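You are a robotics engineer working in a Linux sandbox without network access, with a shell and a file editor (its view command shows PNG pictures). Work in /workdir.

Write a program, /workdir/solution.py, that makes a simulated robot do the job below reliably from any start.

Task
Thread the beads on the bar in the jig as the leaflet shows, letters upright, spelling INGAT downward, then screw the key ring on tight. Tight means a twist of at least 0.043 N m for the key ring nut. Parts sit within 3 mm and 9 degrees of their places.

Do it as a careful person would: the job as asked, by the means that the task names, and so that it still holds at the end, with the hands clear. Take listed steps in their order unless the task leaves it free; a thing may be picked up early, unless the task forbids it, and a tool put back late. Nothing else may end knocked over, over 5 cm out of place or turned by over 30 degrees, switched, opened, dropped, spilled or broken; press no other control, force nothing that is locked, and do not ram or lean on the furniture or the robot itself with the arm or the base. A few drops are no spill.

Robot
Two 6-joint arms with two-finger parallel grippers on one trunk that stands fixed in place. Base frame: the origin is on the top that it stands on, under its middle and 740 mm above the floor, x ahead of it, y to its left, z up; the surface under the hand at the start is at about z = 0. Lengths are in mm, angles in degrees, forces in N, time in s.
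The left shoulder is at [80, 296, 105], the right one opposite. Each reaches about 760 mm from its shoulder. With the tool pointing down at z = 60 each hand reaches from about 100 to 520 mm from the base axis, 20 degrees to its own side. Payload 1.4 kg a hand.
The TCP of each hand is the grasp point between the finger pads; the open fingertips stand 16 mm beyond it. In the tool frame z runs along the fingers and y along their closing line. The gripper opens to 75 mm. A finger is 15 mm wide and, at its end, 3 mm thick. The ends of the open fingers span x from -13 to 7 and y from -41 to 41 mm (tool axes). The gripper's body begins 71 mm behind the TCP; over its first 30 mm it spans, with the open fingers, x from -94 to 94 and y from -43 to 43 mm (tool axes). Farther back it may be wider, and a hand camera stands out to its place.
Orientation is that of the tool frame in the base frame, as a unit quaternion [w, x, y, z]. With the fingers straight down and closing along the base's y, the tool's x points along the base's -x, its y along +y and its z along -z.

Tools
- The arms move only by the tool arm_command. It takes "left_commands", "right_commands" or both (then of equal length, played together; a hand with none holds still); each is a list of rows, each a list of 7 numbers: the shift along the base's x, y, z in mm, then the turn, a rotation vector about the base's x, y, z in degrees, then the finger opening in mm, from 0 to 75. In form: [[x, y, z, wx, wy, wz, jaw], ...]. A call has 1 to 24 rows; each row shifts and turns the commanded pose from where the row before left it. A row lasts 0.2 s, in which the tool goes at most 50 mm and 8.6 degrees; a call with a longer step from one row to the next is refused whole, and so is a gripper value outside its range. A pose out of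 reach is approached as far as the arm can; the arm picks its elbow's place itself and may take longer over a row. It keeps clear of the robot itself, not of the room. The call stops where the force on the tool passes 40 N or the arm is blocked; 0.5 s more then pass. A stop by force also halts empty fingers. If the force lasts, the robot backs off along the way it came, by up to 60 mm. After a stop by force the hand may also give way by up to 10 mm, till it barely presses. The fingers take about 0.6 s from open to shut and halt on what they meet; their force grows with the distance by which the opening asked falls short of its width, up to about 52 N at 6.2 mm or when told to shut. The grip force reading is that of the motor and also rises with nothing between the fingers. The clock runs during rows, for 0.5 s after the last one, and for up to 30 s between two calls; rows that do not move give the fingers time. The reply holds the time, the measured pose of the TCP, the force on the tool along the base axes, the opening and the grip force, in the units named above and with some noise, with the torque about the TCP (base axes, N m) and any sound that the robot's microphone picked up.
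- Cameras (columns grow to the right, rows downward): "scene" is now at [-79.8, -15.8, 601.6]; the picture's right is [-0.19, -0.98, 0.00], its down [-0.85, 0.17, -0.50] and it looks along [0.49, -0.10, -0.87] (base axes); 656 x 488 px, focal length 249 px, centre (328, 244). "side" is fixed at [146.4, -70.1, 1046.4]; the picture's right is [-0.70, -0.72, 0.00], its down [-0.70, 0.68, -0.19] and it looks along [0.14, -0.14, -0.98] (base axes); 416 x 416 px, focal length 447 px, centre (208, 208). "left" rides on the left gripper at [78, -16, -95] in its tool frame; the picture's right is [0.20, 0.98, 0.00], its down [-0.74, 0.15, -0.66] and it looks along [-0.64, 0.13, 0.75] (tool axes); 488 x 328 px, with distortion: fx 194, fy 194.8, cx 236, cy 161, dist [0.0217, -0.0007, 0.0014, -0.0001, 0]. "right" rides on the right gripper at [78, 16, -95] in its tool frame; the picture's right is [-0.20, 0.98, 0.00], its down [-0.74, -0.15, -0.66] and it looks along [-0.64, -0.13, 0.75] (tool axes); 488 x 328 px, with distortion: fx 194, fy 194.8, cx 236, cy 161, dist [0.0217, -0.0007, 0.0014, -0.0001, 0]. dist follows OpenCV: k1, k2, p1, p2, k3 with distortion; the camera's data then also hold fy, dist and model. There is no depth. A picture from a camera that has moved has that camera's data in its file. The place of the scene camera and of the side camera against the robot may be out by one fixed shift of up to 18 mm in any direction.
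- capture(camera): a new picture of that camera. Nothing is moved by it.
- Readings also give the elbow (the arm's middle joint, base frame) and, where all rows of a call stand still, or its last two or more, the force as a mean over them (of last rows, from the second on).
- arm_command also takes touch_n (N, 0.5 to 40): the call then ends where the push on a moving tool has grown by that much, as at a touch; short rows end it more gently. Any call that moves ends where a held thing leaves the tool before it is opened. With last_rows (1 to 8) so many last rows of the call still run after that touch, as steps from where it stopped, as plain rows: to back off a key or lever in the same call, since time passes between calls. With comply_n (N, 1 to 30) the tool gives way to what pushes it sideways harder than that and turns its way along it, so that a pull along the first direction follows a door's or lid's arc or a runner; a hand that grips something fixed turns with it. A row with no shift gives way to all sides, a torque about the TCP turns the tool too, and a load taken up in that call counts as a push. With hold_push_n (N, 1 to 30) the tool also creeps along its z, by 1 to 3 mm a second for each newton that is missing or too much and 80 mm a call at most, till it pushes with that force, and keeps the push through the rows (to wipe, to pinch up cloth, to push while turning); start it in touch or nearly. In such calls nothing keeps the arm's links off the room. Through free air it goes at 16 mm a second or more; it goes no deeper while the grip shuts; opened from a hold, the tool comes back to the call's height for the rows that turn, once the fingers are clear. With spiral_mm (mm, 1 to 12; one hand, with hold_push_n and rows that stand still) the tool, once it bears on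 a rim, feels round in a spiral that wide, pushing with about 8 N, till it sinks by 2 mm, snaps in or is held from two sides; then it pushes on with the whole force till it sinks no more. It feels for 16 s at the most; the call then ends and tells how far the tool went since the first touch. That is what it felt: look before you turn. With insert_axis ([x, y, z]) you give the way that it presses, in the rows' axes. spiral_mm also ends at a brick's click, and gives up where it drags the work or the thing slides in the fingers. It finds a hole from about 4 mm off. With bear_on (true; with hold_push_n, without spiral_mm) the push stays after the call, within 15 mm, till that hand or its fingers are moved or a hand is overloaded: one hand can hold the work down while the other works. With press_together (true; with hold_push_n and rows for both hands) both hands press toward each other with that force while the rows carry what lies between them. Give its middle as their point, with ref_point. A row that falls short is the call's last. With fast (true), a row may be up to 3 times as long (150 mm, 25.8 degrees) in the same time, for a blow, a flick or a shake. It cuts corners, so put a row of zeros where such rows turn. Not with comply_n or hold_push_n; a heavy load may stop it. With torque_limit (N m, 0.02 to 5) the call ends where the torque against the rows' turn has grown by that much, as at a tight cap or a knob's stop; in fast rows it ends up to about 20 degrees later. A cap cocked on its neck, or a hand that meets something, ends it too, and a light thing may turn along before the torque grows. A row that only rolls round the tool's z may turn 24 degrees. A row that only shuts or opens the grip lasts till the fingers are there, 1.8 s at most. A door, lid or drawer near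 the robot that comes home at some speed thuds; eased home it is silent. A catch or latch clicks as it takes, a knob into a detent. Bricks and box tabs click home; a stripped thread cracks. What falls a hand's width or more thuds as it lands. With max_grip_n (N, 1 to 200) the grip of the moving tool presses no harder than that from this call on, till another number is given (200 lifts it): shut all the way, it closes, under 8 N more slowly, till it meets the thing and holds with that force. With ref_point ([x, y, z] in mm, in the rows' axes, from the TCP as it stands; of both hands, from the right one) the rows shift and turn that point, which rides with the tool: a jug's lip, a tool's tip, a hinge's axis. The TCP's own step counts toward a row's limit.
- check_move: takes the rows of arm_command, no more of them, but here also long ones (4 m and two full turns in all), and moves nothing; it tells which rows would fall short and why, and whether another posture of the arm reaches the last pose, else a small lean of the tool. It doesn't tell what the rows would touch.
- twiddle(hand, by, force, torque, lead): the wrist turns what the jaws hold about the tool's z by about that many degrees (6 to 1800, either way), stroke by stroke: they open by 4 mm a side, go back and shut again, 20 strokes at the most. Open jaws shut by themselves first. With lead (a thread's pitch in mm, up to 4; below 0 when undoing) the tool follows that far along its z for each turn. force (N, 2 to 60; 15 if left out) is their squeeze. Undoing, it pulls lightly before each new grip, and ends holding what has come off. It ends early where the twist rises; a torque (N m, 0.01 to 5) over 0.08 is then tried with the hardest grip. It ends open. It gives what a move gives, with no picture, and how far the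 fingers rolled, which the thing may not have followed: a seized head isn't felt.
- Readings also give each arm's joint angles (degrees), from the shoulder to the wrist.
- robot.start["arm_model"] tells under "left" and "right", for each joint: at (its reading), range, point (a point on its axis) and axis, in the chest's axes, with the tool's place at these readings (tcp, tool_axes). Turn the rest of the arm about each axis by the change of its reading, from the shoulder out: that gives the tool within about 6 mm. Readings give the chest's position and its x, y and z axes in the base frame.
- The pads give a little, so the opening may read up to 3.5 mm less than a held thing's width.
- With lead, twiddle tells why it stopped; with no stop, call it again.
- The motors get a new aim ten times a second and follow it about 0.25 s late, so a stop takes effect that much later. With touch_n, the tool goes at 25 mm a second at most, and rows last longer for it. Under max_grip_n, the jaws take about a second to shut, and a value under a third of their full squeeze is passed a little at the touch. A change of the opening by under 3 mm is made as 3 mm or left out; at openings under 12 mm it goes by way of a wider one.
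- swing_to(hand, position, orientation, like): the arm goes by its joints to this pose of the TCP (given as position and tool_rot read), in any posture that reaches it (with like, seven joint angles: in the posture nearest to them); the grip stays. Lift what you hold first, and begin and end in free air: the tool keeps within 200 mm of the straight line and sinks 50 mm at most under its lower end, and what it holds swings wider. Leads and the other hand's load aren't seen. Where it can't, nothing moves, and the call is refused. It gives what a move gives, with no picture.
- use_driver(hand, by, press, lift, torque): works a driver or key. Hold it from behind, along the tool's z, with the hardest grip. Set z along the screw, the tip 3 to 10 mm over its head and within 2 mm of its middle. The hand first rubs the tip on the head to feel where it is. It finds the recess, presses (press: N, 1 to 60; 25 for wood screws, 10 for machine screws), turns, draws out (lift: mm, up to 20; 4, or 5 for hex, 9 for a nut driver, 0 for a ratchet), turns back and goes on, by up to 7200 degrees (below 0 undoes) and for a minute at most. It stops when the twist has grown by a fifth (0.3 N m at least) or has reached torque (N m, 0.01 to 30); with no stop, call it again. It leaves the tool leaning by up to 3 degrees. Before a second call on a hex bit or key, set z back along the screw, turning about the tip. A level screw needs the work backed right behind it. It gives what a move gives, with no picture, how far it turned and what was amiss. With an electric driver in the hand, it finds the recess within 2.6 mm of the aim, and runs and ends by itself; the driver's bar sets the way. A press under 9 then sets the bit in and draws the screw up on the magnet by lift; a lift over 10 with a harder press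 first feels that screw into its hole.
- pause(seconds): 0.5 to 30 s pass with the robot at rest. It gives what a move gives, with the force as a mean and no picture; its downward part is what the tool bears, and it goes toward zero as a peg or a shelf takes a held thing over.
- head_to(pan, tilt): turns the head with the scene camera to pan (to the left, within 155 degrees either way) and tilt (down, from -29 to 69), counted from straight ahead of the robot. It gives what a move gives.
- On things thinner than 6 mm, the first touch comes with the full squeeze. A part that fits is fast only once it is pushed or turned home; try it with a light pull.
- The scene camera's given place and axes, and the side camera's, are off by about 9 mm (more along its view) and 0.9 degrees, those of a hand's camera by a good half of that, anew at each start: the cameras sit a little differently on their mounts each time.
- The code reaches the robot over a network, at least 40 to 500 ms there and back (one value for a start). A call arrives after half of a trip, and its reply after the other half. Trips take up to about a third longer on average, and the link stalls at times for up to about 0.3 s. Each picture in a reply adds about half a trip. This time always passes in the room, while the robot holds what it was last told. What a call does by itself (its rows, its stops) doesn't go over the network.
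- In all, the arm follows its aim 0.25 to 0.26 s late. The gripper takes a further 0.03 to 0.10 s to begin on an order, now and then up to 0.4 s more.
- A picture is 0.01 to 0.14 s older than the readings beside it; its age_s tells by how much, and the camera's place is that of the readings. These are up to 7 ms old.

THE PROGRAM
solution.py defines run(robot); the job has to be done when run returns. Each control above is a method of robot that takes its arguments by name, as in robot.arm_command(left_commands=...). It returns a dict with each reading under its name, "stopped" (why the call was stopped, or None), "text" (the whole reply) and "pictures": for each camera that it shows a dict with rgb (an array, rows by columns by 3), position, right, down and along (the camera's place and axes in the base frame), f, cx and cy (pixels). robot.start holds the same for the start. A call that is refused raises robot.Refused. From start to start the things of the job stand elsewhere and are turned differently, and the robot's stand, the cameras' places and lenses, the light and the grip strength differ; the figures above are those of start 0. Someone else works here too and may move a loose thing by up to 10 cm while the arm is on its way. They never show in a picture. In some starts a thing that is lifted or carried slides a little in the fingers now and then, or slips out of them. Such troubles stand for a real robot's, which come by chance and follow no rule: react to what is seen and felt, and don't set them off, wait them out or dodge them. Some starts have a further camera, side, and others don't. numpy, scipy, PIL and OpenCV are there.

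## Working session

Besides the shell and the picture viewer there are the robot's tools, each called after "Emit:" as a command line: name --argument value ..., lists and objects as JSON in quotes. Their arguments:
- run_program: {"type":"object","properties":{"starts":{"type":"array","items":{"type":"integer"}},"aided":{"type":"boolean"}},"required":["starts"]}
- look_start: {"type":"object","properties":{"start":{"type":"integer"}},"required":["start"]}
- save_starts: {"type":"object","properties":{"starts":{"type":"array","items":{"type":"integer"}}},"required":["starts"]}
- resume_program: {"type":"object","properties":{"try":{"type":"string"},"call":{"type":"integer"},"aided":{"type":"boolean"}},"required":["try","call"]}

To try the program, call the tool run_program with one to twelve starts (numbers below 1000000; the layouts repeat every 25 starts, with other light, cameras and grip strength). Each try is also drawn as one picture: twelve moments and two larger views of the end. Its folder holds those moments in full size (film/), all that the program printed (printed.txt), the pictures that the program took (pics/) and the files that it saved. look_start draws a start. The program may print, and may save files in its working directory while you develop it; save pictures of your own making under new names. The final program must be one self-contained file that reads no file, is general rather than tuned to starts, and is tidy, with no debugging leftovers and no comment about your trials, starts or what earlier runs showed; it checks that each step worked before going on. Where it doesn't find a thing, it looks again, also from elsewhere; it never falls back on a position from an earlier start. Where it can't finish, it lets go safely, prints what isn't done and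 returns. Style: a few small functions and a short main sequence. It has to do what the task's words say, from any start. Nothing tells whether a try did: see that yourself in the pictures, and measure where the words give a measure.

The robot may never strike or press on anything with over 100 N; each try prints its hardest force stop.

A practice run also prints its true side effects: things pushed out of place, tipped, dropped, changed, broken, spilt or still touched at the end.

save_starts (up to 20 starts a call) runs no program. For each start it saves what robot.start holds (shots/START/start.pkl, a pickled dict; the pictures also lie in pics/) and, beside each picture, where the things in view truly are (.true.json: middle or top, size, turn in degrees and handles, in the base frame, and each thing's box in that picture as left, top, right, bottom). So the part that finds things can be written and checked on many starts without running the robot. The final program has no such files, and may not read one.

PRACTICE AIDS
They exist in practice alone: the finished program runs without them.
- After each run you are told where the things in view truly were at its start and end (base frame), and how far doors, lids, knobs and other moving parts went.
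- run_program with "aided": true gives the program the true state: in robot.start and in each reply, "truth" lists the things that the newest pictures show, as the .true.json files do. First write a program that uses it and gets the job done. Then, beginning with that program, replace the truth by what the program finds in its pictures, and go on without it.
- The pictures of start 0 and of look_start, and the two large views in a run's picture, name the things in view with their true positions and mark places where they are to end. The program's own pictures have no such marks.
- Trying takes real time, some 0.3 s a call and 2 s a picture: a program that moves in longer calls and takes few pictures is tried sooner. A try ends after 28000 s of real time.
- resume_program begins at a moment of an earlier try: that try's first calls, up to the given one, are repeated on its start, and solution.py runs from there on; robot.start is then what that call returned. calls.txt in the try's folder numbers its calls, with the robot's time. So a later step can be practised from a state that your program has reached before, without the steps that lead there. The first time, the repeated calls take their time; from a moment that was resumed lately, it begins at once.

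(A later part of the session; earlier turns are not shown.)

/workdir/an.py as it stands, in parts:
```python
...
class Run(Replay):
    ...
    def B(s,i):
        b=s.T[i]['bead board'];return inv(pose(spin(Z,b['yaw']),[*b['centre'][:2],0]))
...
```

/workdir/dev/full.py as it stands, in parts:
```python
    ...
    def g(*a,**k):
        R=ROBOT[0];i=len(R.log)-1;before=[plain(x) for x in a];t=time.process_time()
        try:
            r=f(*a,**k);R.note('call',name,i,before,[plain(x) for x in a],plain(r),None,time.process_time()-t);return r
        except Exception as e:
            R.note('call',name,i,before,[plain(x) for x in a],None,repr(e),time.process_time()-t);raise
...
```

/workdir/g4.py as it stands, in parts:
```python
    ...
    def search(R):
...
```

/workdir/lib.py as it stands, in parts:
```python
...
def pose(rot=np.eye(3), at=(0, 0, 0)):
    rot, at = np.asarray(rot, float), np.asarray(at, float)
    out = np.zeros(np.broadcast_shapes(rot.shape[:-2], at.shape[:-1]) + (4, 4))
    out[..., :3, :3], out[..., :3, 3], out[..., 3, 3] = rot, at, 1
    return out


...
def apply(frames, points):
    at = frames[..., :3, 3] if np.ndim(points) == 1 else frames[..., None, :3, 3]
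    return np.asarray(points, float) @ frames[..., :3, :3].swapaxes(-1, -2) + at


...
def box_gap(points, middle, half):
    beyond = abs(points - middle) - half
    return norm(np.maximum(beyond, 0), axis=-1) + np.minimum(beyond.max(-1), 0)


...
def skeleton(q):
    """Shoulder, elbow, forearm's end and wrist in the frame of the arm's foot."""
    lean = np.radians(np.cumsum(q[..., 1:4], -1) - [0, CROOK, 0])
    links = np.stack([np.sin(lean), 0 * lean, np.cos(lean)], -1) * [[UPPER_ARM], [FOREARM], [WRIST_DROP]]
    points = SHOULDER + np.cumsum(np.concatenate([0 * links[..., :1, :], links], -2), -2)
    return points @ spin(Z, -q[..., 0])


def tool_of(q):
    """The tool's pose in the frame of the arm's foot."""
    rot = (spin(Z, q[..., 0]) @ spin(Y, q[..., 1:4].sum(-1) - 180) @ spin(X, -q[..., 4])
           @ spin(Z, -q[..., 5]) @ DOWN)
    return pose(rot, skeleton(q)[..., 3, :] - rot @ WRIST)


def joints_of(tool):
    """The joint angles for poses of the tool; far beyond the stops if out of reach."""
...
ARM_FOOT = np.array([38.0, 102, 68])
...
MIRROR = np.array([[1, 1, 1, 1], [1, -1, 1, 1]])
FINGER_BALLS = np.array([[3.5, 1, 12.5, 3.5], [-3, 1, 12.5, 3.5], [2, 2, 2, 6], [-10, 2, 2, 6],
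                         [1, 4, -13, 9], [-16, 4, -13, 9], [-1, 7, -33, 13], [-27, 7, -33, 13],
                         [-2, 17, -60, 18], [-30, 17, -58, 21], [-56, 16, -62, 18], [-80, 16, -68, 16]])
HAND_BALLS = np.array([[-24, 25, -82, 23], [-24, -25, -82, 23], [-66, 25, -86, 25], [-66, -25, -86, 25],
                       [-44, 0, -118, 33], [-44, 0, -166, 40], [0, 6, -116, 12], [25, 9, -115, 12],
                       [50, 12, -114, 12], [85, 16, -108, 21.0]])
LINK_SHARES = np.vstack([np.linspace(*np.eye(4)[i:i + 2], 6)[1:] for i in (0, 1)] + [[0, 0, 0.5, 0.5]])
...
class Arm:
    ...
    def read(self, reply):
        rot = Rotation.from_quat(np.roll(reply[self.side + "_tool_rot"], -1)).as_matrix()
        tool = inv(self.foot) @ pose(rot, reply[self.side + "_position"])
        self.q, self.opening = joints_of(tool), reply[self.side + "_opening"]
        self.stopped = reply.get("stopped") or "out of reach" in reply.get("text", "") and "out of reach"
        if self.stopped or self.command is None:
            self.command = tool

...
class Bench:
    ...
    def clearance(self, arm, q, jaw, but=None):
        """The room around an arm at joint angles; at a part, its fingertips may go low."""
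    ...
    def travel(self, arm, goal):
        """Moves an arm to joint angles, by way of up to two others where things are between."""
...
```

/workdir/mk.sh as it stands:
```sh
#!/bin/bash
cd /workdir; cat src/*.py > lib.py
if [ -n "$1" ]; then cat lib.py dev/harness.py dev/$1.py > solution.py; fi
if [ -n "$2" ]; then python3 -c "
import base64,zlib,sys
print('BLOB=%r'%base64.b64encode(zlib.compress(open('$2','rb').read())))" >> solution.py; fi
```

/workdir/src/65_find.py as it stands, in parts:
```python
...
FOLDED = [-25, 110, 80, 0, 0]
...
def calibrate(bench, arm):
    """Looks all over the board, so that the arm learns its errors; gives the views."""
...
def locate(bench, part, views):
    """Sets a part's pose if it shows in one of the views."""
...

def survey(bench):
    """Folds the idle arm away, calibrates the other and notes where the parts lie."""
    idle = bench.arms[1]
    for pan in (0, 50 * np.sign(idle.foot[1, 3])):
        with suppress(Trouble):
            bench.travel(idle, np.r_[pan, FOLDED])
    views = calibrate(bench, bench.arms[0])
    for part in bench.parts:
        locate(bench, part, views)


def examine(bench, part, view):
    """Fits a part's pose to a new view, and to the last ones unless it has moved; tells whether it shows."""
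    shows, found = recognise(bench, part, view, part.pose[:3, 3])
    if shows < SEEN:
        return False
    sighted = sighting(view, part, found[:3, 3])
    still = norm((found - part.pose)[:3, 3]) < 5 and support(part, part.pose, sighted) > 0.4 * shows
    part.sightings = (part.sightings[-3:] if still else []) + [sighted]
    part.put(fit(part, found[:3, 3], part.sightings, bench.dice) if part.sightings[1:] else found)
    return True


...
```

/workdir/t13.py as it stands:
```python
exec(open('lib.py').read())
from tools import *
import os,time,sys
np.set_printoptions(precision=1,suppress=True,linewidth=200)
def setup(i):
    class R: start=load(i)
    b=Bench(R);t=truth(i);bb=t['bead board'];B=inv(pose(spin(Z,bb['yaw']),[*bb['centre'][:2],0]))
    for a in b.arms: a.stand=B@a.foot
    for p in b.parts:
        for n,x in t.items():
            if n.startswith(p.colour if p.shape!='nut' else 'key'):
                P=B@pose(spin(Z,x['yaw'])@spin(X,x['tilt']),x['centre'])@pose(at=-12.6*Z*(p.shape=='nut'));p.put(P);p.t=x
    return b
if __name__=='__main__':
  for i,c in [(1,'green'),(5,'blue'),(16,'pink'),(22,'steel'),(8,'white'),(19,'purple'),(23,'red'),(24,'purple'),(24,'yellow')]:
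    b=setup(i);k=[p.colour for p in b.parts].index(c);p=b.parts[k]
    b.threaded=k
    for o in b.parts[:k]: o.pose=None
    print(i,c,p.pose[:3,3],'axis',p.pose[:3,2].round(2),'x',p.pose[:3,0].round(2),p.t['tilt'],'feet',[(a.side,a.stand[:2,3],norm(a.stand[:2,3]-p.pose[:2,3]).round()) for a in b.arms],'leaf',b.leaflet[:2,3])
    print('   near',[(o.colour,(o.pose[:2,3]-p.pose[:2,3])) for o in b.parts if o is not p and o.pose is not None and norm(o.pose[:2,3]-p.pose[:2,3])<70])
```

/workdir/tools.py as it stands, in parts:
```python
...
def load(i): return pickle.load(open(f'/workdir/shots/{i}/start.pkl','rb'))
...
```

```bash
cd /workdir && export OMP_NUM_THREADS=1 OPENBLAS_NUM_THREADS=1 && python3 - <<'E'
s=open('src/65_find.py').read()
old=s[s.index('def survey(bench):'):s.index('def examine(')]
new='''def fold(bench, arm):
    """Folds an arm up, turned as far outward as the wall allows."""
    for pan in (50, 0, -20):
        folded = np.r_[pan * np.sign(arm.foot[1, 3]), FOLDED]
        with suppress(Trouble):
            if bench.clearance(arm, folded, 75) > 30:
                return bench.travel(arm, folded)


def survey(bench):
    """Folds the idle arm away, calibrates the other and notes where the parts lie."""
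    fold(bench, bench.arms[1])
    views = calibrate(bench, bench.arms[0])
    for part in bench.parts:
        locate(bench, part, views)


'''
open('src/65_find.py','w').write(s.replace(old,new))
E
./mk.sh full; cat > t20.py <<'E'
from t13 import *
for i in range(25):
    try: b=setup(i if i!=11 else 36)
    except Exception as e: print(i,'x');continue
    for p in b.parts: p.pose=None
    a=b.arms[1];sent=[]
    a.send=lambda path,**k:(sent.append(path),True)[1]
    fold(b,a)
    print(i,a.side,[(len(s),s[-1][0]) for s in sent],end=' | ')
E
python3 t20.py
```

```text
0 left [(1, np.float64(-20.0))] | 1 right [(3, np.float64(-50.0))] | 2 left [(1, np.float64(0.0))] | 3 right [(3, np.float64(-50.0))] | 4 right [(3, np.float64(-50.0))] | 5 left [(3, np.float64(50.0))] | 6 left [(1, np.float64(-20.0))] | 7 left [(1, np.float64(0.0))] | 8 left [(1, np.float64(0.0))] | 9 left [(1, np.float64(0.0))] | 10 left [(1, np.float64(0.0))] | 11 left [(1, np.float64(0.0))] | 12 right [(1, np.float64(-50.0))] | 13 left [(1, np.float64(0.0))] | 14 left [(1, np.float64(0.0))] | 15 left [(1, np.float64(0.0))] | 16 right [(3, np.float64(-50.0))] | 17 left [(1, np.float64(-20.0))] | 18 x
19 left [(3, np.float64(50.0))] | 20 left [(3, np.float64(0.0))] | 21 left [(1, np.float64(0.0))] | 22 left [(1, np.float64(0.0))] | 23 left [(3, np.float64(50.0))] | 24 left [(1, np.float64(-20.0))] | 
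```

Emit:
run_program --starts '[100]' --aided true

```text
start 100: the program ran to its end; ended at 2202 s after 769 calls; force stops 1, the hardest at 43 N; side effects: none; picture: runs/032_start100/film.png
truly, at the start (base frame, mm): red flower bead middle [401.0, -309.0, 15.0], turned -172.0 degrees; purple letter bead middle [253.0, -38.0, 15.0], turned 131.0 degrees; blue letter bead middle [463.0, -197.0, 15.0], turned 58.0 degrees; green letter bead middle [202.0, -274.0, 7.0], turned 47.0 degrees; yellow letter bead middle [513.0, -246.0, 15.0], turned 58.0 degrees; pink letter bead middle [358.0, -171.0, 15.0], turned 133.0 degrees; white round bead middle [72.0, -70.0, 8.0], turned -133.0 degrees; key ring nut middle [459.0, -478.0, 15.0], turned 126.0 degrees; charm bar middle [318.0, -240.0, 76.0], turned -45.0 degrees; teal letter bead middle [477.0, -308.0, 15.0], turned -55.0 degrees; bead board middle [332.0, -226.0, 15.0], turned -45.0 degrees; orange letter bead middle [301.0, -124.0, 15.0], turned -48.0 degrees; bead charm leaflet middle [556.0, -69.0, 133.0], turned -42.0 degrees
truly, at the end (base frame, mm): red flower bead middle [297.0, -180.0, 42.0], turned -156.0 degrees; purple letter bead middle [298.0, -180.0, 56.0], turned 146.0 degrees; blue letter bead middle [298.0, -181.0, 70.0], turned 56.0 degrees; green letter bead middle [298.0, -181.0, 84.0], turned 56.0 degrees; yellow letter bead middle [298.0, -181.0, 98.0], turned 60.0 degrees; pink letter bead middle [298.0, -181.0, 112.0], turned 120.0 degrees; white round bead middle [48.0, -25.0, 8.0], turned -132.0 degrees; key ring nut middle [438.0, -415.0, 15.0], turned 129.0 degrees; teal letter bead middle [413.0, -186.0, 15.0], turned -105.0 degrees; bead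 board middle [312.0, -166.0, 15.0], turned -43.0 degrees; bead charm leaflet middle [556.0, -69.0, 133.0], turned -42.0 degrees; orange letter bead middle [277.0, -64.0, 15.0], turned -46.0 degrees
Trying again: the fingers do not get around the green bead.
Trying again: the fingers do not get around the green bead.
Trying again: the right arm was stopped: out of reach.
Trying again: the fingers do not get around the green bead.
Trying again: the right arm was stopped: out of reach.
Trying again: the fingers do not get around the green bead.
Trying again: the fingers do not get around the green bead.
Trying again: the fingers do not get around the green bead.
Trying again: the right arm was stopped: out of reach.
Trying again: the fingers do not get around the green bead.
Trying again: the right arm was stopped: out of reach.
Trying again: the fingers do not get around the green bead.
Trying again: the right arm was stopped: out of reach.
Trying again: the fingers do not get around the green bead.
Trying again: the fingers do not get around the white bead.
Trying again: the white bead has moved.
Trying again: the white bead has moved.
Trying again: the white bead has moved.
Trying again: the white bead has moved.
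Trying again: the fingers do not get around the white bead.
Trying again: the white bead has moved.
Trying again: the white bead has moved.
Trying again: the white bead has moved.
Trying again: the white bead has moved.
Trying again: the white bead has moved.
Not done: thread the white bead, thread the key ring, tighten the key ring (the white bead does not get on the bar).
calls 770 cpu 450
```

View /workdir/runs/032_start100/film.png

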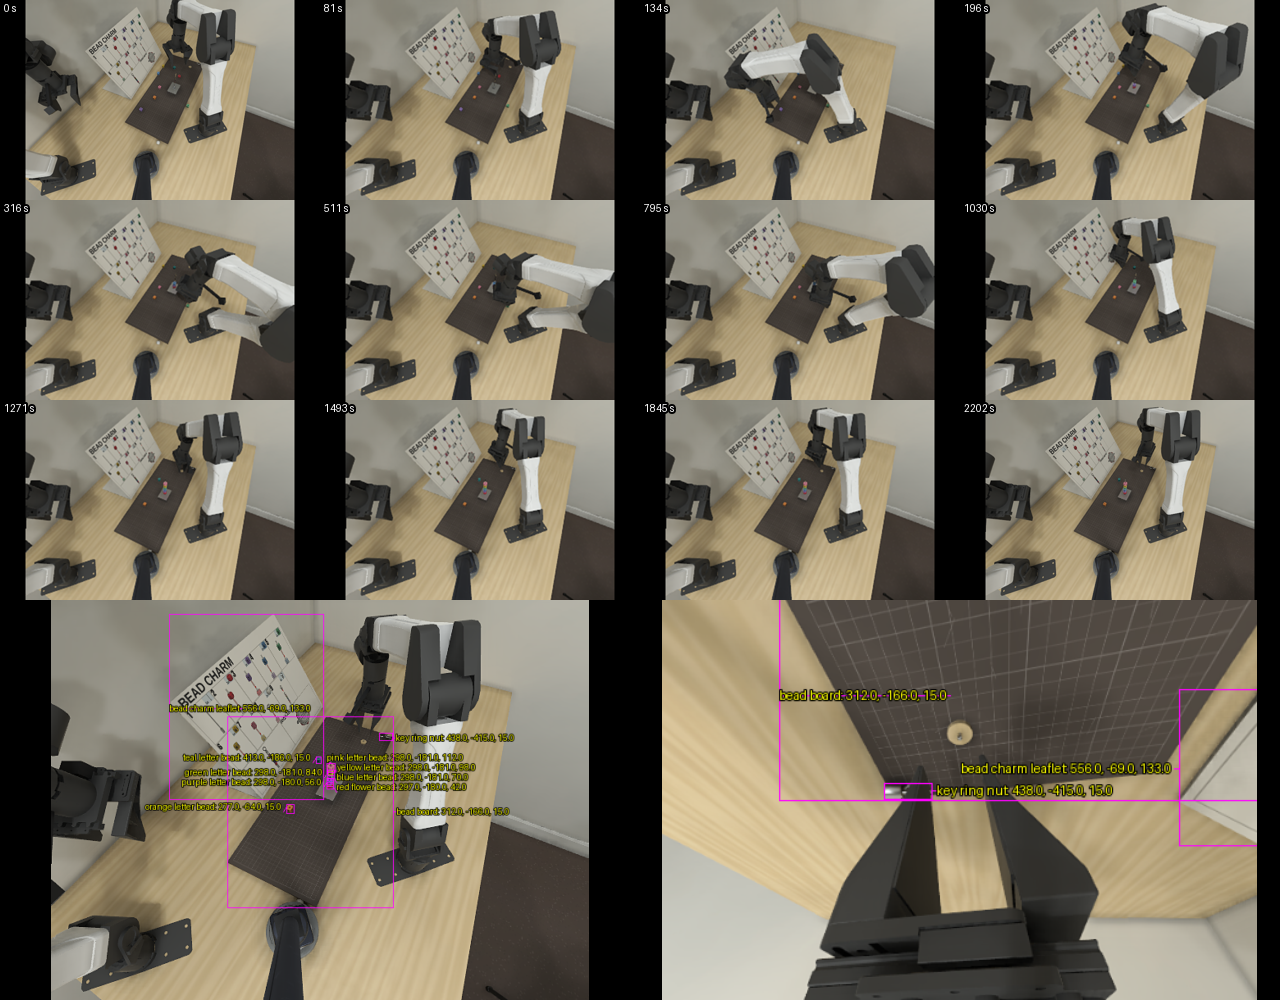

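```bash
cd /workdir && export OMP_NUM_THREADS=1 && cat > t21.py <<'E'
from an import *
R=Run(sys.argv[1]);last={}
for i,T in enumerate(R.T):
    for n in ('bead board',)+tuple(x for x in T if x.split()[0] in sys.argv[2:]):
        if n in T:
            c=np.r_[T[n]['centre'],T[n]['yaw']]
            if n not in last or abs(c-last[n]).max()>2: print(i,n,c,R.log[i][0],R.log[i][2].get('stopped'));last[n]=c
E
python3 t21.py 032_start100 green white; python3 an.py 032_start100 0 330 approach,take,best_plan,find,free_hand,thread,set_down
```

```text
0 bead board [ 332. -226.   15.  -45.] start None
0 green letter bead [ 202. -274.    7.   47.] start None
0 white round bead [  72.  -70.    8. -133.] start None
302 green letter bead [ 202. -275.    7.   54.] arm_command None
304 green letter bead [ 202. -274.   44.   54.] arm_command None
305 green letter bead [ 395. -306.   48.   65.] arm_command None
307 green letter bead [ 392. -308.   16.   65.] arm_command None
328 green letter bead [ 391. -307.   55.   64.] arm_command None
329 green letter bead [ 317. -240.  162.   44.] arm_command None
331 green letter bead [ 318. -240.  154.   44.] arm_command None
333 green letter bead [ 318. -241.  151.   44.] arm_command None
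335 green letter bead [ 317. -239.  154.   44.] arm_command None
336 green letter bead [ 319. -240.  148.   46.] arm_command None
337 green letter bead [ 317. -240.  154.   47.] arm_command None
339 green letter bead [ 318. -239.  150.   47.] arm_command None
343 green letter bead [ 318. -239.  150.   44.] arm_command None
344 green letter bead [ 317. -240.  147.   46.] arm_command None
345 green letter bead [ 320. -239.  145.   45.] arm_command None
346 green letter bead [ 317. -240.  144.   46.] arm_command None
348 green letter bead [ 319. -239.  138.   46.] arm_command None
351 green letter bead [ 319. -240.   84.   45.] arm_command None
433 bead board [ 307. -173.   15.  -45.] arm_command stopped in row 14 (right hand): the force on the tool passed its limit at 43 N (the readings are from after the stop); the commanded pose is now the measured one
433 green letter bead [ 290. -182.   84.   49.] arm_command stopped in row 14 (right hand): the force on the tool passed its limit at 43 N (the readings are from after the stop); the commanded pose is now the measured one
433 white round bead [  47.  -25.    8. -129.] arm_command stopped in row 14 (right hand): the force on the tool passed its limit at 43 N (the readings are from after the stop); the commanded pose is now the measured one
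434 bead board [ 311. -166.   19.  -43.] arm_command stopped in row 11 (right hand): the arm was blocked (hand on something outside); the commanded pose is now the measured one
434 green letter bead [ 301. -179.   95.   55.] arm_command stopped in row 11 (right hand): the arm was blocked (hand on something outside); the commanded pose is now the measured one
435 bead board [ 312. -166.   15.  -43.] arm_command None
435 green letter bead [ 298. -181.   84.   56.] arm_command None
537 white round bead [  48.  -25.    8. -132.] arm_command None
21-26F find red bead None [106.3  -9.9  15. ] e[-1.1  0.   0. ] tilt 0/0 dyaw -1 
26-26F best_plan ease 8.0 threads True jaw 30.0 
26-30F approach red bead True [106.4  -9.9  15. ] e[-1.1  0.   0. ] tilt 0/0 dyaw -1 
30-34 take None jaw 16.6 held [ 1.4 -0.  12.5] e[-1.2  0.7 -0. ] tilt 1/0 dyaw -1 true [108.2   9.4  53. ] 
34-45 thread  
47-52F find purple bead None [-189.3   77.2   15. ] e[-0.5  0.1  0. ] tilt 0/0 dyaw -1 
52-52F best_plan ease 8.0 threads True jaw 27.0 
52-56F approach purple bead True [-189.3   77.1   15. ] e[-0.5  0.   0. ] tilt 0/0 dyaw -1 
56-62 take None jaw 13.8 held [ 1.7  0.  12.6] e[-1.4  0.9  0.4] tilt 0/1 dyaw -0 true [-188.8   95.7   55. ] 
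62-74 thread  
76-80F find blue bead None [ 71.7 113.   15. ] e[-0.4 -0.1 -0. ] tilt 0/0 dyaw -1 
80-80F best_plan ease 8.0 threads True jaw 27.0 
80-84F approach blue bead True [ 71.8 113.   15. ] e[-0.3 -0.1  0. ] tilt 0/0 dyaw -1 
84-89 take None jaw 13.8 held [ 0.8  0.  13.3] e[ 0.4  0.  -0.4] tilt 0/0 dyaw -0 true [ 72.1 131.7  52. ] 
89-105 thread  
107-112F find green bead None [ -58.9 -125.4    7. ] e[-0.9  0.4  0. ] tilt 0/0 dyaw 0 
112-112F best_plan ease 4.0 threads True jaw 27.0 
112-116F approach green bead True [ -58.9 -125.4    7. ] e[-1.   0.4  0. ] tilt 0/0 dyaw 0 
116-117 take  Trouble('the fingers do not get around the green bead')
117-119 free_hand  
119-125F find green bead None [ -59.  -125.4    7. ] e[-1.   0.5 -0. ] tilt 0/0 dyaw 1 
125-125F best_plan ease 4.9 threads True jaw 27.0 
125-129F approach green bead True [ -59.  -125.4    7. ] e[-1.   0.4  0. ] tilt 0/0 dyaw 1 
129-130 take  Trouble('the fingers do not get around the green bead')
130-132 free_hand  
132-138F find green bead None [ -58.9 -125.5    7. ] e[-1.   0.4 -0. ] tilt 0/0 dyaw -0 
138-138F best_plan ease 3.9 threads True jaw 27.0 
138-139 approach green bead None [ -58.9 -125.5    7. ] e[-1.   0.4 -0. ] tilt 0/0 dyaw -0 Trouble('the right arm was stopped: out of reach')
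139-141 free_hand  
141-147F find green bead None [ -58.8 -125.4    7. ] e[-0.9  0.5 -0. ] tilt 0/0 dyaw 1 
147-147F best_plan ease 4.0 threads True jaw 27.0 
147-151u approach green bead True [ -59.  -125.3    7. ] e[-1.   0.5  0. ] tilt 0/0 dyaw -0 
151-152 take  Trouble('the fingers do not get around the green bead')
152-154 free_hand  
154-160F find green bead None [ -59.  -125.4    7. ] e[-1.   0.4  0. ] tilt 0/0 dyaw -0 
160-160F best_plan ease 3.7 threads True jaw 27.0 
160-161 approach green bead None [ -59.  -125.4    7. ] e[-1.   0.4  0. ] tilt 0/0 dyaw -0 Trouble('the right arm was stopped: out of reach')
161-163 free_hand  
163-169F find green bead None [ -58.9 -125.4    7. ] e[-0.9  0.5 -0. ] tilt 0/0 dyaw 2 
169-169F best_plan ease 8.0 threads True jaw 27.0 
169-173F approach green bead True [ -59.  -125.4    7. ] e[-1.   0.4 -0. ] tilt 0/0 dyaw 2 
173-174 take  Trouble('the fingers do not get around the green bead')
174-176 free_hand  
176-182F find green bead None [ -58.9 -125.4    7. ] e[-0.9  0.4  0. ] tilt 0/0 dyaw 1 
182-182F best_plan ease 3.6 threads True jaw 27.0 
182-186F approach green bead True [ -59.  -125.4    7. ] e[-1.   0.4  0. ] tilt 0/0 dyaw 1 
186-187 take  Trouble('the fingers do not get around the green bead')
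187-189 free_hand  
189-195u find green bead None [ -58.6 -125.3    7. ] e[-0.6  0.5 -0. ] tilt 0/0 dyaw 1 
195-195u best_plan ease 6.8 threads True jaw 27.0 
195-199F approach green bead True [ -58.8 -125.4    7. ] e[-0.8  0.5 -0. ] tilt 0/0 dyaw 1 
199-200 take  Trouble('the fingers do not get around the green bead')
200-202 free_hand  
202-208F find green bead None [ -59.1 -125.5    7. ] e[-1.1  0.4  0. ] tilt 0/0 dyaw -0 
208-208F best_plan ease 3.8 threads True jaw 27.0 
208-209 approach green bead None [ -59.1 -125.5    7. ] e[-1.1  0.4  0. ] tilt 0/0 dyaw -0 Trouble('the right arm was stopped: out of reach')
209-211 free_hand  
211-217F find green bead None [ -58.9 -125.4    7. ] e[-0.9  0.5 -0. ] tilt 0/0 dyaw 1 
217-217F best_plan ease 4.9 threads True jaw 27.0 
217-221F approach green bead True [ -58.9 -125.4    7. ] e[-0.9  0.5 -0. ] tilt 0/0 dyaw 0 
221-222 take  Trouble('the fingers do not get around the green bead')
222-224 free_hand  
224-230F find green bead None [ -59.  -125.4    7. ] e[-1.   0.5 -0. ] tilt 0/0 dyaw 1 
230-230F best_plan ease 4.2 threads True jaw 27.0 
230-231 approach green bead None [ -59.  -125.4    7. ] e[-1.   0.5 -0. ] tilt 0/0 dyaw 1 Trouble('the right arm was stopped: out of reach')
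231-233 free_hand  
233-239F find green bead None [ -59.  -125.4    7. ] e[-1.1  0.4  0. ] tilt 0/0 dyaw 0 
239-239F best_plan ease 3.9 threads True jaw 27.0 
239-243u approach green bead True [ -59.5 -125.3    7. ] e[-1.5  0.6 -0. ] tilt 0/0 dyaw -1 
243-244 take  Trouble('the fingers do not get around the green bead')
244-246 free_hand  
246-252F find green bead None [ -58.9 -125.4    7. ] e[-0.9  0.4  0. ] tilt 0/0 dyaw -0 
252-252F best_plan ease 4.0 threads True jaw 27.0 
252-253 approach green bead None [ -58.9 -125.4    7. ] e[-0.9  0.4  0. ] tilt 0/0 dyaw -0 Trouble('the right arm was stopped: out of reach')
253-255 free_hand  
255-261F find green bead None [ -58.8 -125.4    7. ] e[-0.9  0.5 -0. ] tilt 0/0 dyaw -1 
261-261F best_plan ease 8.0 threads False jaw 24.622860037084497 
261-265F approach green bead True [ -58.9 -125.5    7. ] e[-0.9  0.4  0. ] tilt 0/0 dyaw -0 
265-277 take  Trouble('the fingers do not get around the green bead')
277-279 free_hand  
279-285F find green bead None [ -59.1 -125.5    7. ] e[-1.1  0.3  0. ] tilt 0/0 dyaw -1 
285-285F best_plan ease 8.0 threads False jaw 24.538759444238284 
285-289F approach green bead True [ -59.1 -125.5    7. ] e[-1.1  0.4  0. ] tilt 0/0 dyaw -0 
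289-304 take None jaw 13.8 held [-0.8 -0.  13.7] e[-0.3  1.6  1.8] tilt 1/2 dyaw -9 true [ -58.7 -106.6   44. ] 
304-311 set_down  
311-316F find green bead None [ 99.3 -15.4  15. ] e[-0.4  0.8 -0. ] tilt 0/0 dyaw 0 
316-316F best_plan ease 8.0 threads True jaw 27.0 
316-320F approach green bead True [ 99.4 -15.4  15. ] e[-0.3  0.8  0. ] tilt 0/0 dyaw 1 
320-328 take None jaw 13.8 held [ 0.8  0.  12.3] e[-1.   0.9 -0.1] tilt 0/0 dyaw 1 true [98.3  3.7 55. ] 
```

```bash
cd /workdir && export OMP_NUM_THREADS=1 && python3 an.py 032_start100 351 445 approach,take,best_plan,find,free_hand,thread,set_down,is_on_bar,inspect,examine,locate; cat > t22.py <<'E'
from an import *
R=Run(sys.argv[1])
for i in map(int,sys.argv[2:]):
    n,k,r=R.log[i];s='right' if 'right_commands' in k else 'left'
    print(i,n,len(k.get(s+'_commands',[])),r.get(s+'_position'),r.get(s+'_joint angles'),r.get('stopped'),[l for l in r['text'].split('\n') if not l.split(':')[0] in r and l.strip()][:3])
E
python3 t22.py 032_start100 113 115 117 139 161 431 432 433 434 435
```

```text
328-352 thread  
352-354F is_on_bar green bead True [ -0.  -19.5 138. ] e[-0.   0.3 54. ] tilt 1/0 dyaw 1 
356-356F examine yellow bead True [141.5 114.5  15. ] e[-0.6  0.6  0. ] tilt 0/0 dyaw 5 
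358-358F examine yellow bead True [141.7 114.1  15. ] e[-0.4  0.3 -0. ] tilt 0/0 dyaw -0 
354-358F inspect yellow bead True [141.7 114.1  15. ] e[-0.4  0.3 -0. ] tilt 0/0 dyaw -0 
354-358F find yellow bead None [141.7 114.1  15. ] e[-0.4  0.3 -0. ] tilt 0/0 dyaw -0 
358-358F best_plan ease 8.0 threads True jaw 27.0 
360-360F examine yellow bead True [141.7 114.2  15. ] e[-0.4  0.3  0. ] tilt 0/0 dyaw -0 
362-362F examine yellow bead True [141.8 114.1  15. ] e[-0.4  0.3  0. ] tilt 0/0 dyaw -0 
358-362F approach yellow bead True [141.8 114.1  15. ] e[-0.4  0.3  0. ] tilt 0/0 dyaw -0 
362-370 take None jaw 13.8 held [ 1.7  0.  12.2] e[-0.6  0.3 -0.1] tilt 1/2 dyaw -0 true [138.6 131.7  54. ] 
370-386 thread  
386-388F is_on_bar yellow bead True [ -1.  -19.7 138.4] e[-1.   1.5 40.4] tilt 1/0 dyaw 0 
390-390F examine pink bead True [-21.3  57.   15. ] e[-0.   0.4 -0. ] tilt 0/0 dyaw -2 
392-392F examine pink bead True [-21.4  57.   15. ] e[-0.1  0.4  0. ] tilt 0/0 dyaw -2 
388-392F inspect pink bead True [-21.4  57.   15. ] e[-0.1  0.4  0. ] tilt 0/0 dyaw -2 
388-392F find pink bead None [-21.4  57.   15. ] e[-0.1  0.4  0. ] tilt 0/0 dyaw -2 
392-392F best_plan ease 8.0 threads True jaw 27.0 
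394-394F examine pink bead True [-21.3  57.   15. ] e[-0.1  0.4  0. ] tilt 0/0 dyaw -2 
396-396F examine pink bead True [-21.2  57.   15. ] e[0.  0.4 0. ] tilt 0/0 dyaw -0 
392-396F approach pink bead True [-21.2  57.   15. ] e[0.  0.4 0. ] tilt 0/0 dyaw -0 
396-406 take None jaw 13.8 held [ 2.5  0.  11.8] e[-0.5  0.9  0.1] tilt 1/2 dyaw 0 true [-23.3  75.9  54. ] 
406-430 thread  
430-432F is_on_bar pink bead True [  0.  -19.5 136. ] e[ 0.   0.3 24. ] tilt 1/0 dyaw -1 
432-433 inspect white bead None [-294.5  -73.4    8.5] e[-6.   5.8  0.5] tilt 80/98 dyaw 0 Trouble('the right arm was stopped: stopped in row 14 (right hand): the force on the tool passed its limit at 43 N (the readings are from after the stop); the commanded pose is now the measured one')
436-436u locate white bead False  none 
438-438u locate white bead False  none 
441-441u locate white bead False  none 
444-444F locate white bead False  none 
113 arm_command 14 [199.3, -272.7, 64.0] [8.3, -39.1, 0.0, 143.7, 58.9, 78.2, -38.9] None []
115 arm_command 9 [199.9, -272.2, 63.6] [8.6, -39.1, 0.0, 143.8, 58.6, 78.2, -38.9] None []
117 arm_command 8 [199.7, -272.2, 63.1] [8.6, -39.1, 0.0, 143.9, 58.6, 78.3, -38.9] None []
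139 arm_command 10 [197.6, -270.7, 59.8] [13.7, -38.9, 0.0, 144.6, 58.1, 82.2, -38.0] None []
161 arm_command 13 [201.7, -274.2, 63.1] [7.1, -38.9, 0.0, 143.9, 58.4, 77.5, -40.6] None []
431 arm_command 16 [316.7, -228.8, 158.0] [24.3, -7.3, 0.0, 104.5, 66.0, 106.3, 8.3] None []
432 capture 0 None None None []
433 arm_command 20 [270.2, -160.9, 128.6] [49.6, -11.2, 0.0, 116.6, 58.5, 118.1, 12.6] stopped in row 14 (right hand): the force on the tool passed its limit at 43 N (the readings are from after the stop); the commanded pose is now the measured one []
434 arm_command 17 [246.2, -155.7, 170.6] [57.7, -11.8, 0.0, 108.5, 70.7, 119.3, 1.7] stopped in row 11 (right hand): the arm was blocked (hand on something outside); the commanded pose is now the measured one []
435 arm_command 14 [129.8, -125.4, 136.1] [57.9, -8.8, 0.0, 111.0, 78.7, 75.1, -12.5] None []
```

```bash
cd /workdir && ls dev; grep -l check_move dev/*.py *.py; python3 - <<'E'
import pickle
log,notes=pickle.load(open('runs/032_start100/log.pkl','rb'))
for i in (115,117,139): print(log[i][2]['text'][:900]);print('--')
E
```

```text
base0.py
cheat.py
e10.py
e11.py
e12.py
e13.py
e14.py
e15.py
e2.py
e3.py
e4.py
e5.py
e6.py
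e7.py
e8.py
e9.py
full.py
harness.py
selfcol.py
dev/selfcol.py
clock: 306.1
left_position: [216.7, 242.7, 182.3]
left_tool_rot: [0.13, 0.173, 0.976, -0.021]
left_ft_force: [-0.2, 0.7, -0.9]
left_torque: [0.02, 0.0, 0.02]
left_opening: 75.0
left_gripper_force: 0.0
left_joint angles: [20.3, -25.0, 0.0, 109.9, 80.1, 90.2, 0.2]
left_elbow: [-26.0, 331.9, 344.1]
right_position: [199.9, -272.2, 63.6]
right_tool_rot: [0.166, -0.41, 0.895, 0.061]
right_ft_force: [-0.2, -0.2, 1.0]
right_torque: [0.02, 0.0, 0.03]
right_opening: 26.9
right_gripper_force: 0.1
right_joint angles: [8.6, -39.1, 0.0, 143.8, 58.6, 78.2, -38.9]
right_elbow: [-85.0, -322.0, 309.9]
right hand out of reach, approached as far as the arm can: row 1 (row 1: the arm would meet the robot's body; short by 5.0 mm and 1.0 degrees)
right joints allow a turn about the tool's z of: [0.0, -70.0]
chest position: [0.1, 0.0, 105.0]
chest axes: [[1.0, 0.0, 0.0], [0.0, 1.0, 0.0], [0.0, 0.0, 1.0]]
head p
--
clock: 312.4
left_position: [216.7, 242.7, 182.3]
left_tool_rot: [0.13, 0.173, 0.976, -0.021]
left_ft_force: [-0.3, 0.7, 0.7]
left_torque: [-0.02, -0.01, 0.0]
left_opening: 75.0
left_gripper_force: 0.0
left_joint angles: [20.3, -25.0, 0.0, 109.9, 80.1, 90.2, 0.2]
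left_elbow: [-26.0, 331.9, 344.1]
right_position: [199.7, -272.2, 63.1]
right_tool_rot: [0.165, -0.41, 0.895, 0.06]
right_ft_force: [0.3, -0.6, 1.6]
right_torque: [-0.01, 0.02, 0.03]
right_opening: 26.9
right_gripper_force: 0.1
right_joint angles: [8.6, -39.1, 0.0, 143.9, 58.6, 78.3, -38.9]
right_elbow: [-85.0, -322.0, 309.9]
right hand out of reach, approached as far as the arm can: row 1 (row 1: the arm would meet the robot's body; short by 11.0 mm and 1.0 degrees)
right joints allow a turn about the tool's z of: [0.0, -70.0]
chest position: [0.1, 0.0, 105.0]
chest axes: [[1.0, 0.0, 0.0], [0.0, 1.0, 0.0], [0.0, 0.0, 1.0]]
head
--
clock: 384.1
left_position: [216.8, 242.6, 182.3]
left_tool_rot: [0.13, 0.173, 0.976, -0.021]
left_ft_force: [-0.1, 0.8, 0.0]
left_torque: [0.0, 0.01, 0.0]
left_opening: 75.0
left_gripper_force: 0.1
left_joint angles: [20.3, -25.0, 0.0, 109.9, 80.0, 90.2, 0.2]
left_elbow: [-26.0, 331.9, 344.1]
right_position: [197.6, -270.7, 59.8]
right_tool_rot: [0.152, -0.439, 0.885, 0.037]
right_ft_force: [0.7, 0.4, -0.1]
right_torque: [0.0, 0.04, -0.02]
right_opening: 26.9
right_gripper_force: 0.1
right_joint angles: [13.7, -38.9, 0.0, 144.6, 58.1, 82.2, -38.0]
right_elbow: [-82.1, -334.9, 309.9]
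right hand out of reach, approached as far as the arm can: row 5 (row 5: the arm would meet the robot's body; short by 2.0 mm and 3.0 degrees)
right joints allow a turn about the tool's z of: [0.0, -70.0]
chest position: [0.1, 0.0, 105.0]
chest axes: [[1.0, 0.0, 0.0], [0.0, 1.0, 0.0], [0.0, 0.0, 1.0]]
head p
--
```

```bash
cd /workdir && cat dev/selfcol.py; ls runs | grep -E "^030"; ls runs/030*/; grep -l "030_" *.py
```

```text
import re
def main(robot):
    b=Bench(robot);a=b.arms[0];rng=np.random.default_rng(1);out=[]
    a.jaw=27.;home=np.array([0,10,80,75,0,0.]);a.send([home])
    r=robot.r;shown=0
    while len(out)<900:
        rad=rng.uniform(55,170);az=rng.uniform(-70,70)
        at=spin(Z,az)@[rad,0,7]
        T=pose(spin(Z,az+rng.uniform(-180,180))@spin(Y,-rng.uniform(-60,60))@spin(X,rng.normal(0,12))@DOWN,at)@pose(at=-HOLD)
        q=joints_of(T)
        if leeway(q)<0: continue
        far=np.r_[q[0],10,80,min(q[3],75),q[4:]]
        path=np.vstack([np.linspace(a.q,far,7)[1:],far+(q-far)*(1-np.linspace(1,0,19)[1:,None]**1.6)])
        F=np.concatenate([[a.command],tool_of(path)]);rows=np.c_[change(F[:-1],F[1:]),[27.]*24]
        try: t=r.check_move(**{a.side+'_commands':rows.round(2).tolist()})['text']
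        except r.Refused as e: t='refused '+str(e)
        out.append((path,t))
    pickle.dump(out,open('sc.pkl','wb'))
030_start0
calls.txt
film
film.png
log.pkl
pics
printed.txt
sc.pkl
solution.py
sc2.py
```

```bash
cd /workdir && export OMP_NUM_THREADS=1 && cat sc2.py; cat sc1.py 2>/dev/null; python3 - <<'E'
import pickle,re,collections
out=pickle.load(open('runs/030_start0/sc.pkl','rb'))
print(collections.Counter(re.sub(r'[\d.]+','#',t)[:200] for p,t in out).most_common(8))
E
```

```text
from an import *
import re
o=pickle.load(open('runs/030_start0/sc.pkl','rb'))
Q=[];L=[]
for p,t in o:
    if 'every row' in t: Q.append(p[-1]);L.append(0)
    elif 'body' in t:
        k=int(re.search(r'row (\d+)',t).group(1))-1
        if k>6: Q+=[p[k-1],p[k]];L+=[0,1]
Q=np.array(Q);L=np.array(L)
ok=np.array([p[-1] for p,t in o if 'every row' in t]);T=tool_of(ok);c=apply(T,HOLD);r=norm(c[:,:2],axis=1)
allr=np.array([norm(apply(tool_of(p[-1]),HOLD)[:2]) for p,t in o])
for lo in range(50,170,15): print(lo,((r>=lo)&(r<lo+15)).sum(),((allr>=lo)&(allr<lo+15)).sum(),end='; ')
print()
for k in np.argsort(r)[:10]: print(r[k].round(),c[k],ok[k].round(),'tz',T[k,:3,2].round(2).tolist(),'yz',T[k,2,1].round(2))
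fingers=np.repeat(FINGER_BALLS+[0,27/2,0,0],2,0)*np.tile(MIRROR,(len(FINGER_BALLS),1))
hand=np.vstack([fingers,HAND_BALLS]);C=apply(tool_of(Q),hand[:,:3]);rad=hand[:,3];sk=skeleton(Q)
ua=np.linspace(sk[:,0],sk[:,1],12,axis=1)
gu=(norm(C[:,:,None]-ua[:,None],axis=-1).min(2)-rad)
def gap(p):
    return np.minimum.reduce([(pole_gap(C,np.zeros(2),p[0],p[1])-rad).min(1),gu.min(1)-p[2],(box_gap(C,[p[6],0,0],p[3:6])-rad).min(1)])
def cost(p): return np.log1p(np.exp(np.clip(gap(p)*(2*L-1)/1.5,-30,30))).mean()
best=min((minimize(cost,np.array([55,130,45,45,105,25,0])+np.random.randn(7)*6,method='Powell') for _ in range(4)),key=lambda s:s.fun)
g=gap(best.x);print(best.x,best.fun,'blocked with gap',np.percentile(g[L==1],[50,90,97,100]),'free with gap',np.percentile(g[L==0],[0,3,10]))
bones=LINK_SHARES@sk;allc=np.concatenate([C,bones],1);allr=np.r_[rad,[45]*11]
post=(norm(allc[...,:2]-[-60,300],axis=-1)-allr)
print('far blocked');
for k in np.flatnonzero((L==1)&(g>12))[:14]: print(Q[k].round(),g[k].round(),post[k].min().round(),post[k].argmin(),allc[k,post[k].argmin()].round())
keep=(post.min(1)>110)
def cost2(p): return np.log1p(np.exp(np.clip((gap(p)*(2*L-1)/1.5)[keep],-30,30))).mean()
best=min((minimize(cost2,np.array([55,130,45,45,105,25,0])+np.random.randn(7)*6,method='Powell') for _ in range(4)),key=lambda s:s.fun)
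g=gap(best.x);print(best.x,best.fun,keep.sum(),'blocked with gap',np.percentile(g[keep&(L==1)],[50,90,97,100]),'free with gap',np.percentile(g[keep&(L==0)],[0,3,10]))
p=best.x;G=np.stack([(pole_gap(C,np.zeros(2),p[0],p[1])-rad),gu-p[2],(box_gap(C,[p[6],0,0],p[3:6])-rad)],1).reshape(len(C),-1)
import collections;print(collections.Counter(divmod(int(x),34) for x in G[keep&(L==1)].argmin(1)).most_common(12))
[('every row is in reach', 482), ("right hand would fall short: row #, #, #, # (row #: the arm would meet the robot's body; short by # mm and # degrees; no clear posture reaches the last pose from here; it does with the tool turned by ", 52), ("right hand would fall short: row #, #, #, #, # (row #: the arm would meet the robot's body; short by # mm and # degrees; no clear posture reaches the last pose from here; it does with the tool turned ", 45), ("right hand would fall short: row #, #, #, #, #, # (row #: the arm would meet the robot's body; short by # mm and # degrees; no clear posture reaches the last pose from here)", 34), ("right hand would fall short: row #, #, # (row #: the arm would meet the robot's body; short by # mm and # degrees; no clear posture reaches the last pose from here; it does with the tool turned by [-#", 29), ("right hand would fall short: row #, #, #, #, # (row #: the arm would meet the robot's body; short by # mm and # degrees; no clear posture reaches the last pose from here)", 29), ("right hand would fall short: row #, # (row #: the arm would meet the robot's body; short by # mm and # degrees; no clear posture reaches the last pose from here; it does with the tool turned by [-#, #", 23), ("right hand would fall short: row #, #, #, #, #, #, # (row #: the arm would meet the robot's body; short by # mm and # degrees; no clear posture reaches the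 last pose from here)", 22)]
```

```bash
cd /workdir && export OMP_NUM_THREADS=1 && cat > sc3.py <<'E'
from an import *
import re
o=pickle.load(open('runs/030_start0/sc.pkl','rb'))
Q=[];L=[]
for p,t in o:
    if 'every row' in t: Q.append(p[-1]);L.append(0)
    elif 'body' in t:
        k=int(re.search(r'row (\d+)',t).group(1))-1
        if k>6: Q+=[p[k-1],p[k]];L+=[0,1]
Q=np.array(Q);L=np.array(L)
fingers=np.repeat(FINGER_BALLS+[0,27/2,0,0],2,0)*np.tile(MIRROR,(len(FINGER_BALLS),1))
hand=np.vstack([fingers,HAND_BALLS]);rad=hand[:,3]
def parts(Q):
    C=apply(tool_of(Q),hand[:,:3]);sk=skeleton(Q)
    ua=(LINK_SHARES@sk)[:,:5]
    gu=(norm(C[:,:,None]-ua[:,None],axis=-1).min(2)-rad)-50
    return C,gu,box_gap(C,0,ARM_FOOT)-rad
C,gu,gb=parts(Q);g=np.minimum(gu,gb).min(1)
allc=np.concatenate([C,LINK_SHARES@skeleton(Q)],1);allr=np.r_[rad,[45]*11]
keep=(norm(allc[...,:2]-[-60,300],axis=-1)-allr).min(1)>110
print('blocked with gap',np.percentile(g[keep&(L==1)],[50,80,90,97,100]),'free with gap',np.percentile(g[keep&(L==0)],[0,3,10,30]))
R=Run('032_start100');B=[]
for i,(n,k,r) in enumerate(R.log):
    if 'meet the robot' in r.get('text',''): B.append(np.delete(r['right_joint angles'],2))
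for i,(n,k,r) in enumerate(R.log):
    if 'meet the robot' in r.get('text',''):
        rot=Rotation.from_quat(np.roll(r['right_tool_rot'],-1)).as_matrix();q=joints_of(pose(rot,np.array(r['right_position'])-[60,-300,0]))
        c,u,bx=parts(q[None]);print(i,q,'upper',u.min().round(),u.argmin(),'box',bx.min().round(),bx.argmin(),'cam',c[0,-1],'sh',(norm(c[0]-skeleton(q)[0],axis=1)-rad).min().round())
print('bad blocked')
for k in np.flatnonzero(keep&(L==1)&(g>4))[:20]: print(Q[k].round(),g[k].round(),gu[k].min().round(),gb[k].min().round(),'cam',C[k,-1],'sh',(norm(C[k]-skeleton(Q[k])[0],axis=1)-rad).min().round())
E
python3 sc3.py
```

```text
blocked with gap [-9.2  4.  11.4 18.7 26.4] free with gap [-20.4 -13.1  -9.3  -0.8]
115 [  8.3 -39.1 143.8  58.6 -11.9 -39.1] upper 8.0 33 box 47.0 33 cam [ 49.4 -48.8 134.9] sh 46.0
117 [  8.5 -39.1 143.9  58.6 -11.7 -39. ] upper 8.0 33 box 47.0 33 cam [ 49.3 -48.6 134.7] sh 45.0
128 [ 11.5 -34.8 143.7  57.8  -8.7 -36.4] upper 6.0 33 box 48.0 33 cam [ 52.8 -44.5 135.8] sh 45.0
130 [ 11.5 -34.6 143.7  57.5  -8.6 -36.3] upper 6.0 33 box 48.0 33 cam [ 53.3 -44.4 135.2] sh 45.0
139 [ 13.6 -38.9 144.5  58.2  -7.9 -38. ] upper 7.0 33 box 48.0 33 cam [ 51.1 -47.4 135.8] sh 47.0
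150 [  7.5 -39.  144.5  57.7 -12.  -39.8] upper 10.0 33 box 44.0 33 cam [ 50.2 -50.6 131.5] sh 46.0
152 [  7.2 -38.9 144.5  57.8 -12.1 -40. ] upper 10.0 33 box 43.0 33 cam [ 50.2 -50.8 131.3] sh 46.0
161 [  7.1 -38.8 143.8  58.4 -12.5 -40.6] upper 11.0 33 box 46.0 33 cam [ 51.4 -51.5 133.9] sh 48.0
172 [  9.8 -35.7 142.8  58.1 -10.  -36.3] upper 6.0 33 box 50.0 33 cam [ 52.6 -44.  137.9] sh 45.0
174 [  9.7 -35.6 142.9  58.  -10.1 -36.3] upper 6.0 33 box 50.0 33 cam [ 52.6 -44.  137.4] sh 45.0
185 [ 10.8 -34.6 143.8  57.5  -8.7 -36.6] upper 7.0 33 box 47.0 33 cam [ 53.  -45.3 134.8] sh 45.0
187 [ 10.7 -34.3 143.9  57.4  -8.8 -36.6] upper 7.0 33 box 47.0 33 cam [ 53.1 -45.3 134.1] sh 45.0
198 [ 10.6 -34.  143.2  57.   -9.5 -35.8] upper 7.0 33 box 48.0 33 cam [ 55.3 -42.6 135.2] sh 45.0
200 [ 10.7 -34.1 143.5  56.7  -9.4 -35.8] upper 7.0 33 box 47.0 33 cam [ 55.2 -42.6 134.1] sh 44.0
209 [  9.1 -37.  144.   57.9 -10.4 -39.3] upper 11.0 33 box 47.0 33 cam [ 53.  -49.9 134.1] sh 48.0
220 [ 11.7 -33.8 143.9  57.6  -9.  -36.8] upper 7.0 33 box 47.0 33 cam [ 54.2 -44.5 134.2] sh 45.0
222 [ 11.7 -33.8 144.   57.4  -9.  -36.8] upper 7.0 33 box 47.0 33 cam [ 54.2 -44.5 133.7] sh 45.0
231 [  6.  -39.6 144.5  58.1 -13.  -40.2] upper 10.0 33 box 43.0 33 cam [ 48.4 -51.4 131.3] sh 45.0
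242 [  5.8 -39.4 145.2  57.5 -13.7 -41.5] upper 13.0 33 box 40.0 33 cam [ 49.7 -53.  127.4] sh 45.0
244 [  5.8 -39.4 145.3  57.5 -13.6 -41.6] upper 13.0 33 box 39.0 33 cam [ 49.6 -53.1 127.1] sh 45.0
253 [  8.  -37.9 144.   57.5 -11.3 -39.7] upper 12.0 33 box 46.0 33 cam [ 53.2 -50.4 133. ] sh 48.0
bad blocked
[ 35. -34. 150.  56.  -1.  21.] 4.0 4.0 19.0 cam [-16.9  65.3 125. ] sh 45.0
[ 21. -34. 147.  74. -13. -98.] 18.0 18.0 21.0 cam [138.1 -69.1 126.7] sh 31.0
[ 49. -36. 149.  54.   1.  21.] 6.0 6.0 12.0 cam [-24.9  62.  122.6] sh 42.0
[-27. -32. 156.  57. -17.  47.] 21.0 36.0 21.0 cam [ 90.   86.4 143.7] sh 47.0
[  -6.  -28.  149.   70.  -14. -112.] 16.0 16.0 23.0 cam [ 126.5 -120.8   98.7] sh 40.0
[ -26.  -41.  157.   56.    6. -108.] 10.0 33.0 10.0 cam [  61.9 -178.4  136.4] sh 42.0
[ 29. -29. 143.  42. -22.  -9.] 17.0 17.0 35.0 cam [ 57.1  51.8 120.9] sh 39.0
[-68. -31. 149.  71.  -7.  93.] 11.0 19.0 11.0 cam [174.5 -75.7 152.8] sh 36.0
[ 33. -32. 150.  46. -27. -40.] 20.0 33.0 20.0 cam [75.2  4.3 85.8] sh 41.0
[  36.  -22.  145.   76.  -10. -113.] 12.0 12.0 15.0 cam [183.3  -6.6 110.2] sh 37.0
[ -5. -38. 150.  67.   9. -92.] 23.0 23.0 25.0 cam [  83.1 -145.6  163.4] sh 38.0
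[-30. -34. 152.  60.  -8. -49.] 13.0 21.0 13.0 cam [-15.9 -80.7 116.6] sh 41.0
[-41. -26. 144.  72. -15. 109.] 22.0 22.0 36.0 cam [225.3 -24.5 172.3] sh 44.0
[-46. -35. 147.  67.   9.  57.] 5.0 27.0 5.0 cam [119.9  27.2 134.1] sh 35.0
[-24. -12. 141.  47. -23.  -7.] 5.0 5.0 42.0 cam [ 73.7  -8.9 119.4] sh 36.0
[-34. -29. 150.  64.  -3.  64.] 15.0 30.0 15.0 cam [136.2  61.4 140. ] sh 44.0
[ 28. -37. 147.  78.  32.  95.] 11.0 11.0 19.0 cam [ 63.2 120.6  92.7] sh 26.0
[-12. -22. 150.  70. -11.  70.] 10.0 16.0 10.0 cam [113.4 114.9 153.8] sh 30.0
[-34. -14. 149.  63. -11.  37.] 14.0 33.0 14.0 cam [ 95.6  56.1 152.6] sh 41.0
[-17. -29. 143.  49.  -6. -26.] 10.0 10.0 39.0 cam [ 49.8 -53.3 126.9] sh 40.0
```

```bash
cd /workdir && export OMP_NUM_THREADS=1 && cat > sc4.py <<'E'
exec(open('sc3.py').read().split("print('blocked")[0])
sk=skeleton(Q)
for r0,r1,off in [(50,50,0),(50,44,0),(52,46,0),(55,48,0),(52,52,0)]:
    ua=np.linspace(sk[:,0],sk[:,1],8,axis=1);rr=np.r_[r0,[r1]*7]
    gu=((norm(C[:,:,None]-ua[:,None],axis=-1)-rr).min(2)-rad)
    g=np.minimum(gu,gb).min(1)
    print(r0,r1,'blocked with gap',np.percentile(g[keep&(L==1)],[50,80,90,97,100]),'free with gap',np.percentile(g[keep&(L==0)],[0,3,10,30]))
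for k in np.flatnonzero(keep&(L==1)&(g>0))[:20]: print(Q[k].round(),g[k].round(),gu[k].min().round(),gb[k].min().round(),'cam',C[k,-1])
E
python3 sc4.py
```

```text
50 50 blocked with gap [-13.6  -8.9  -6.5  -3.1   1.4] free with gap [-21.4 -13.3  -9.9  -4.8]
50 44 blocked with gap [-11.6  -7.9  -5.5  -1.5   1.4] free with gap [-20.4 -11.5  -8.1  -3.2]
52 46 blocked with gap [-13.   -9.1  -6.7  -3.    1.4] free with gap [-20.4 -12.4  -9.3  -4.7]
55 48 blocked with gap [-15.  -10.6  -8.   -4.5   1.4] free with gap [-20.4 -14.5 -11.4  -6.2]
52 52 blocked with gap [-15.  -10.3  -7.7  -4.4   1.4] free with gap [-23.4 -15.  -11.3  -6.2]
[-106.  -20.  138.   69.   -2.   53.] 1.0 17.0 1.0 cam [  83.6 -122.9  173.4]
```

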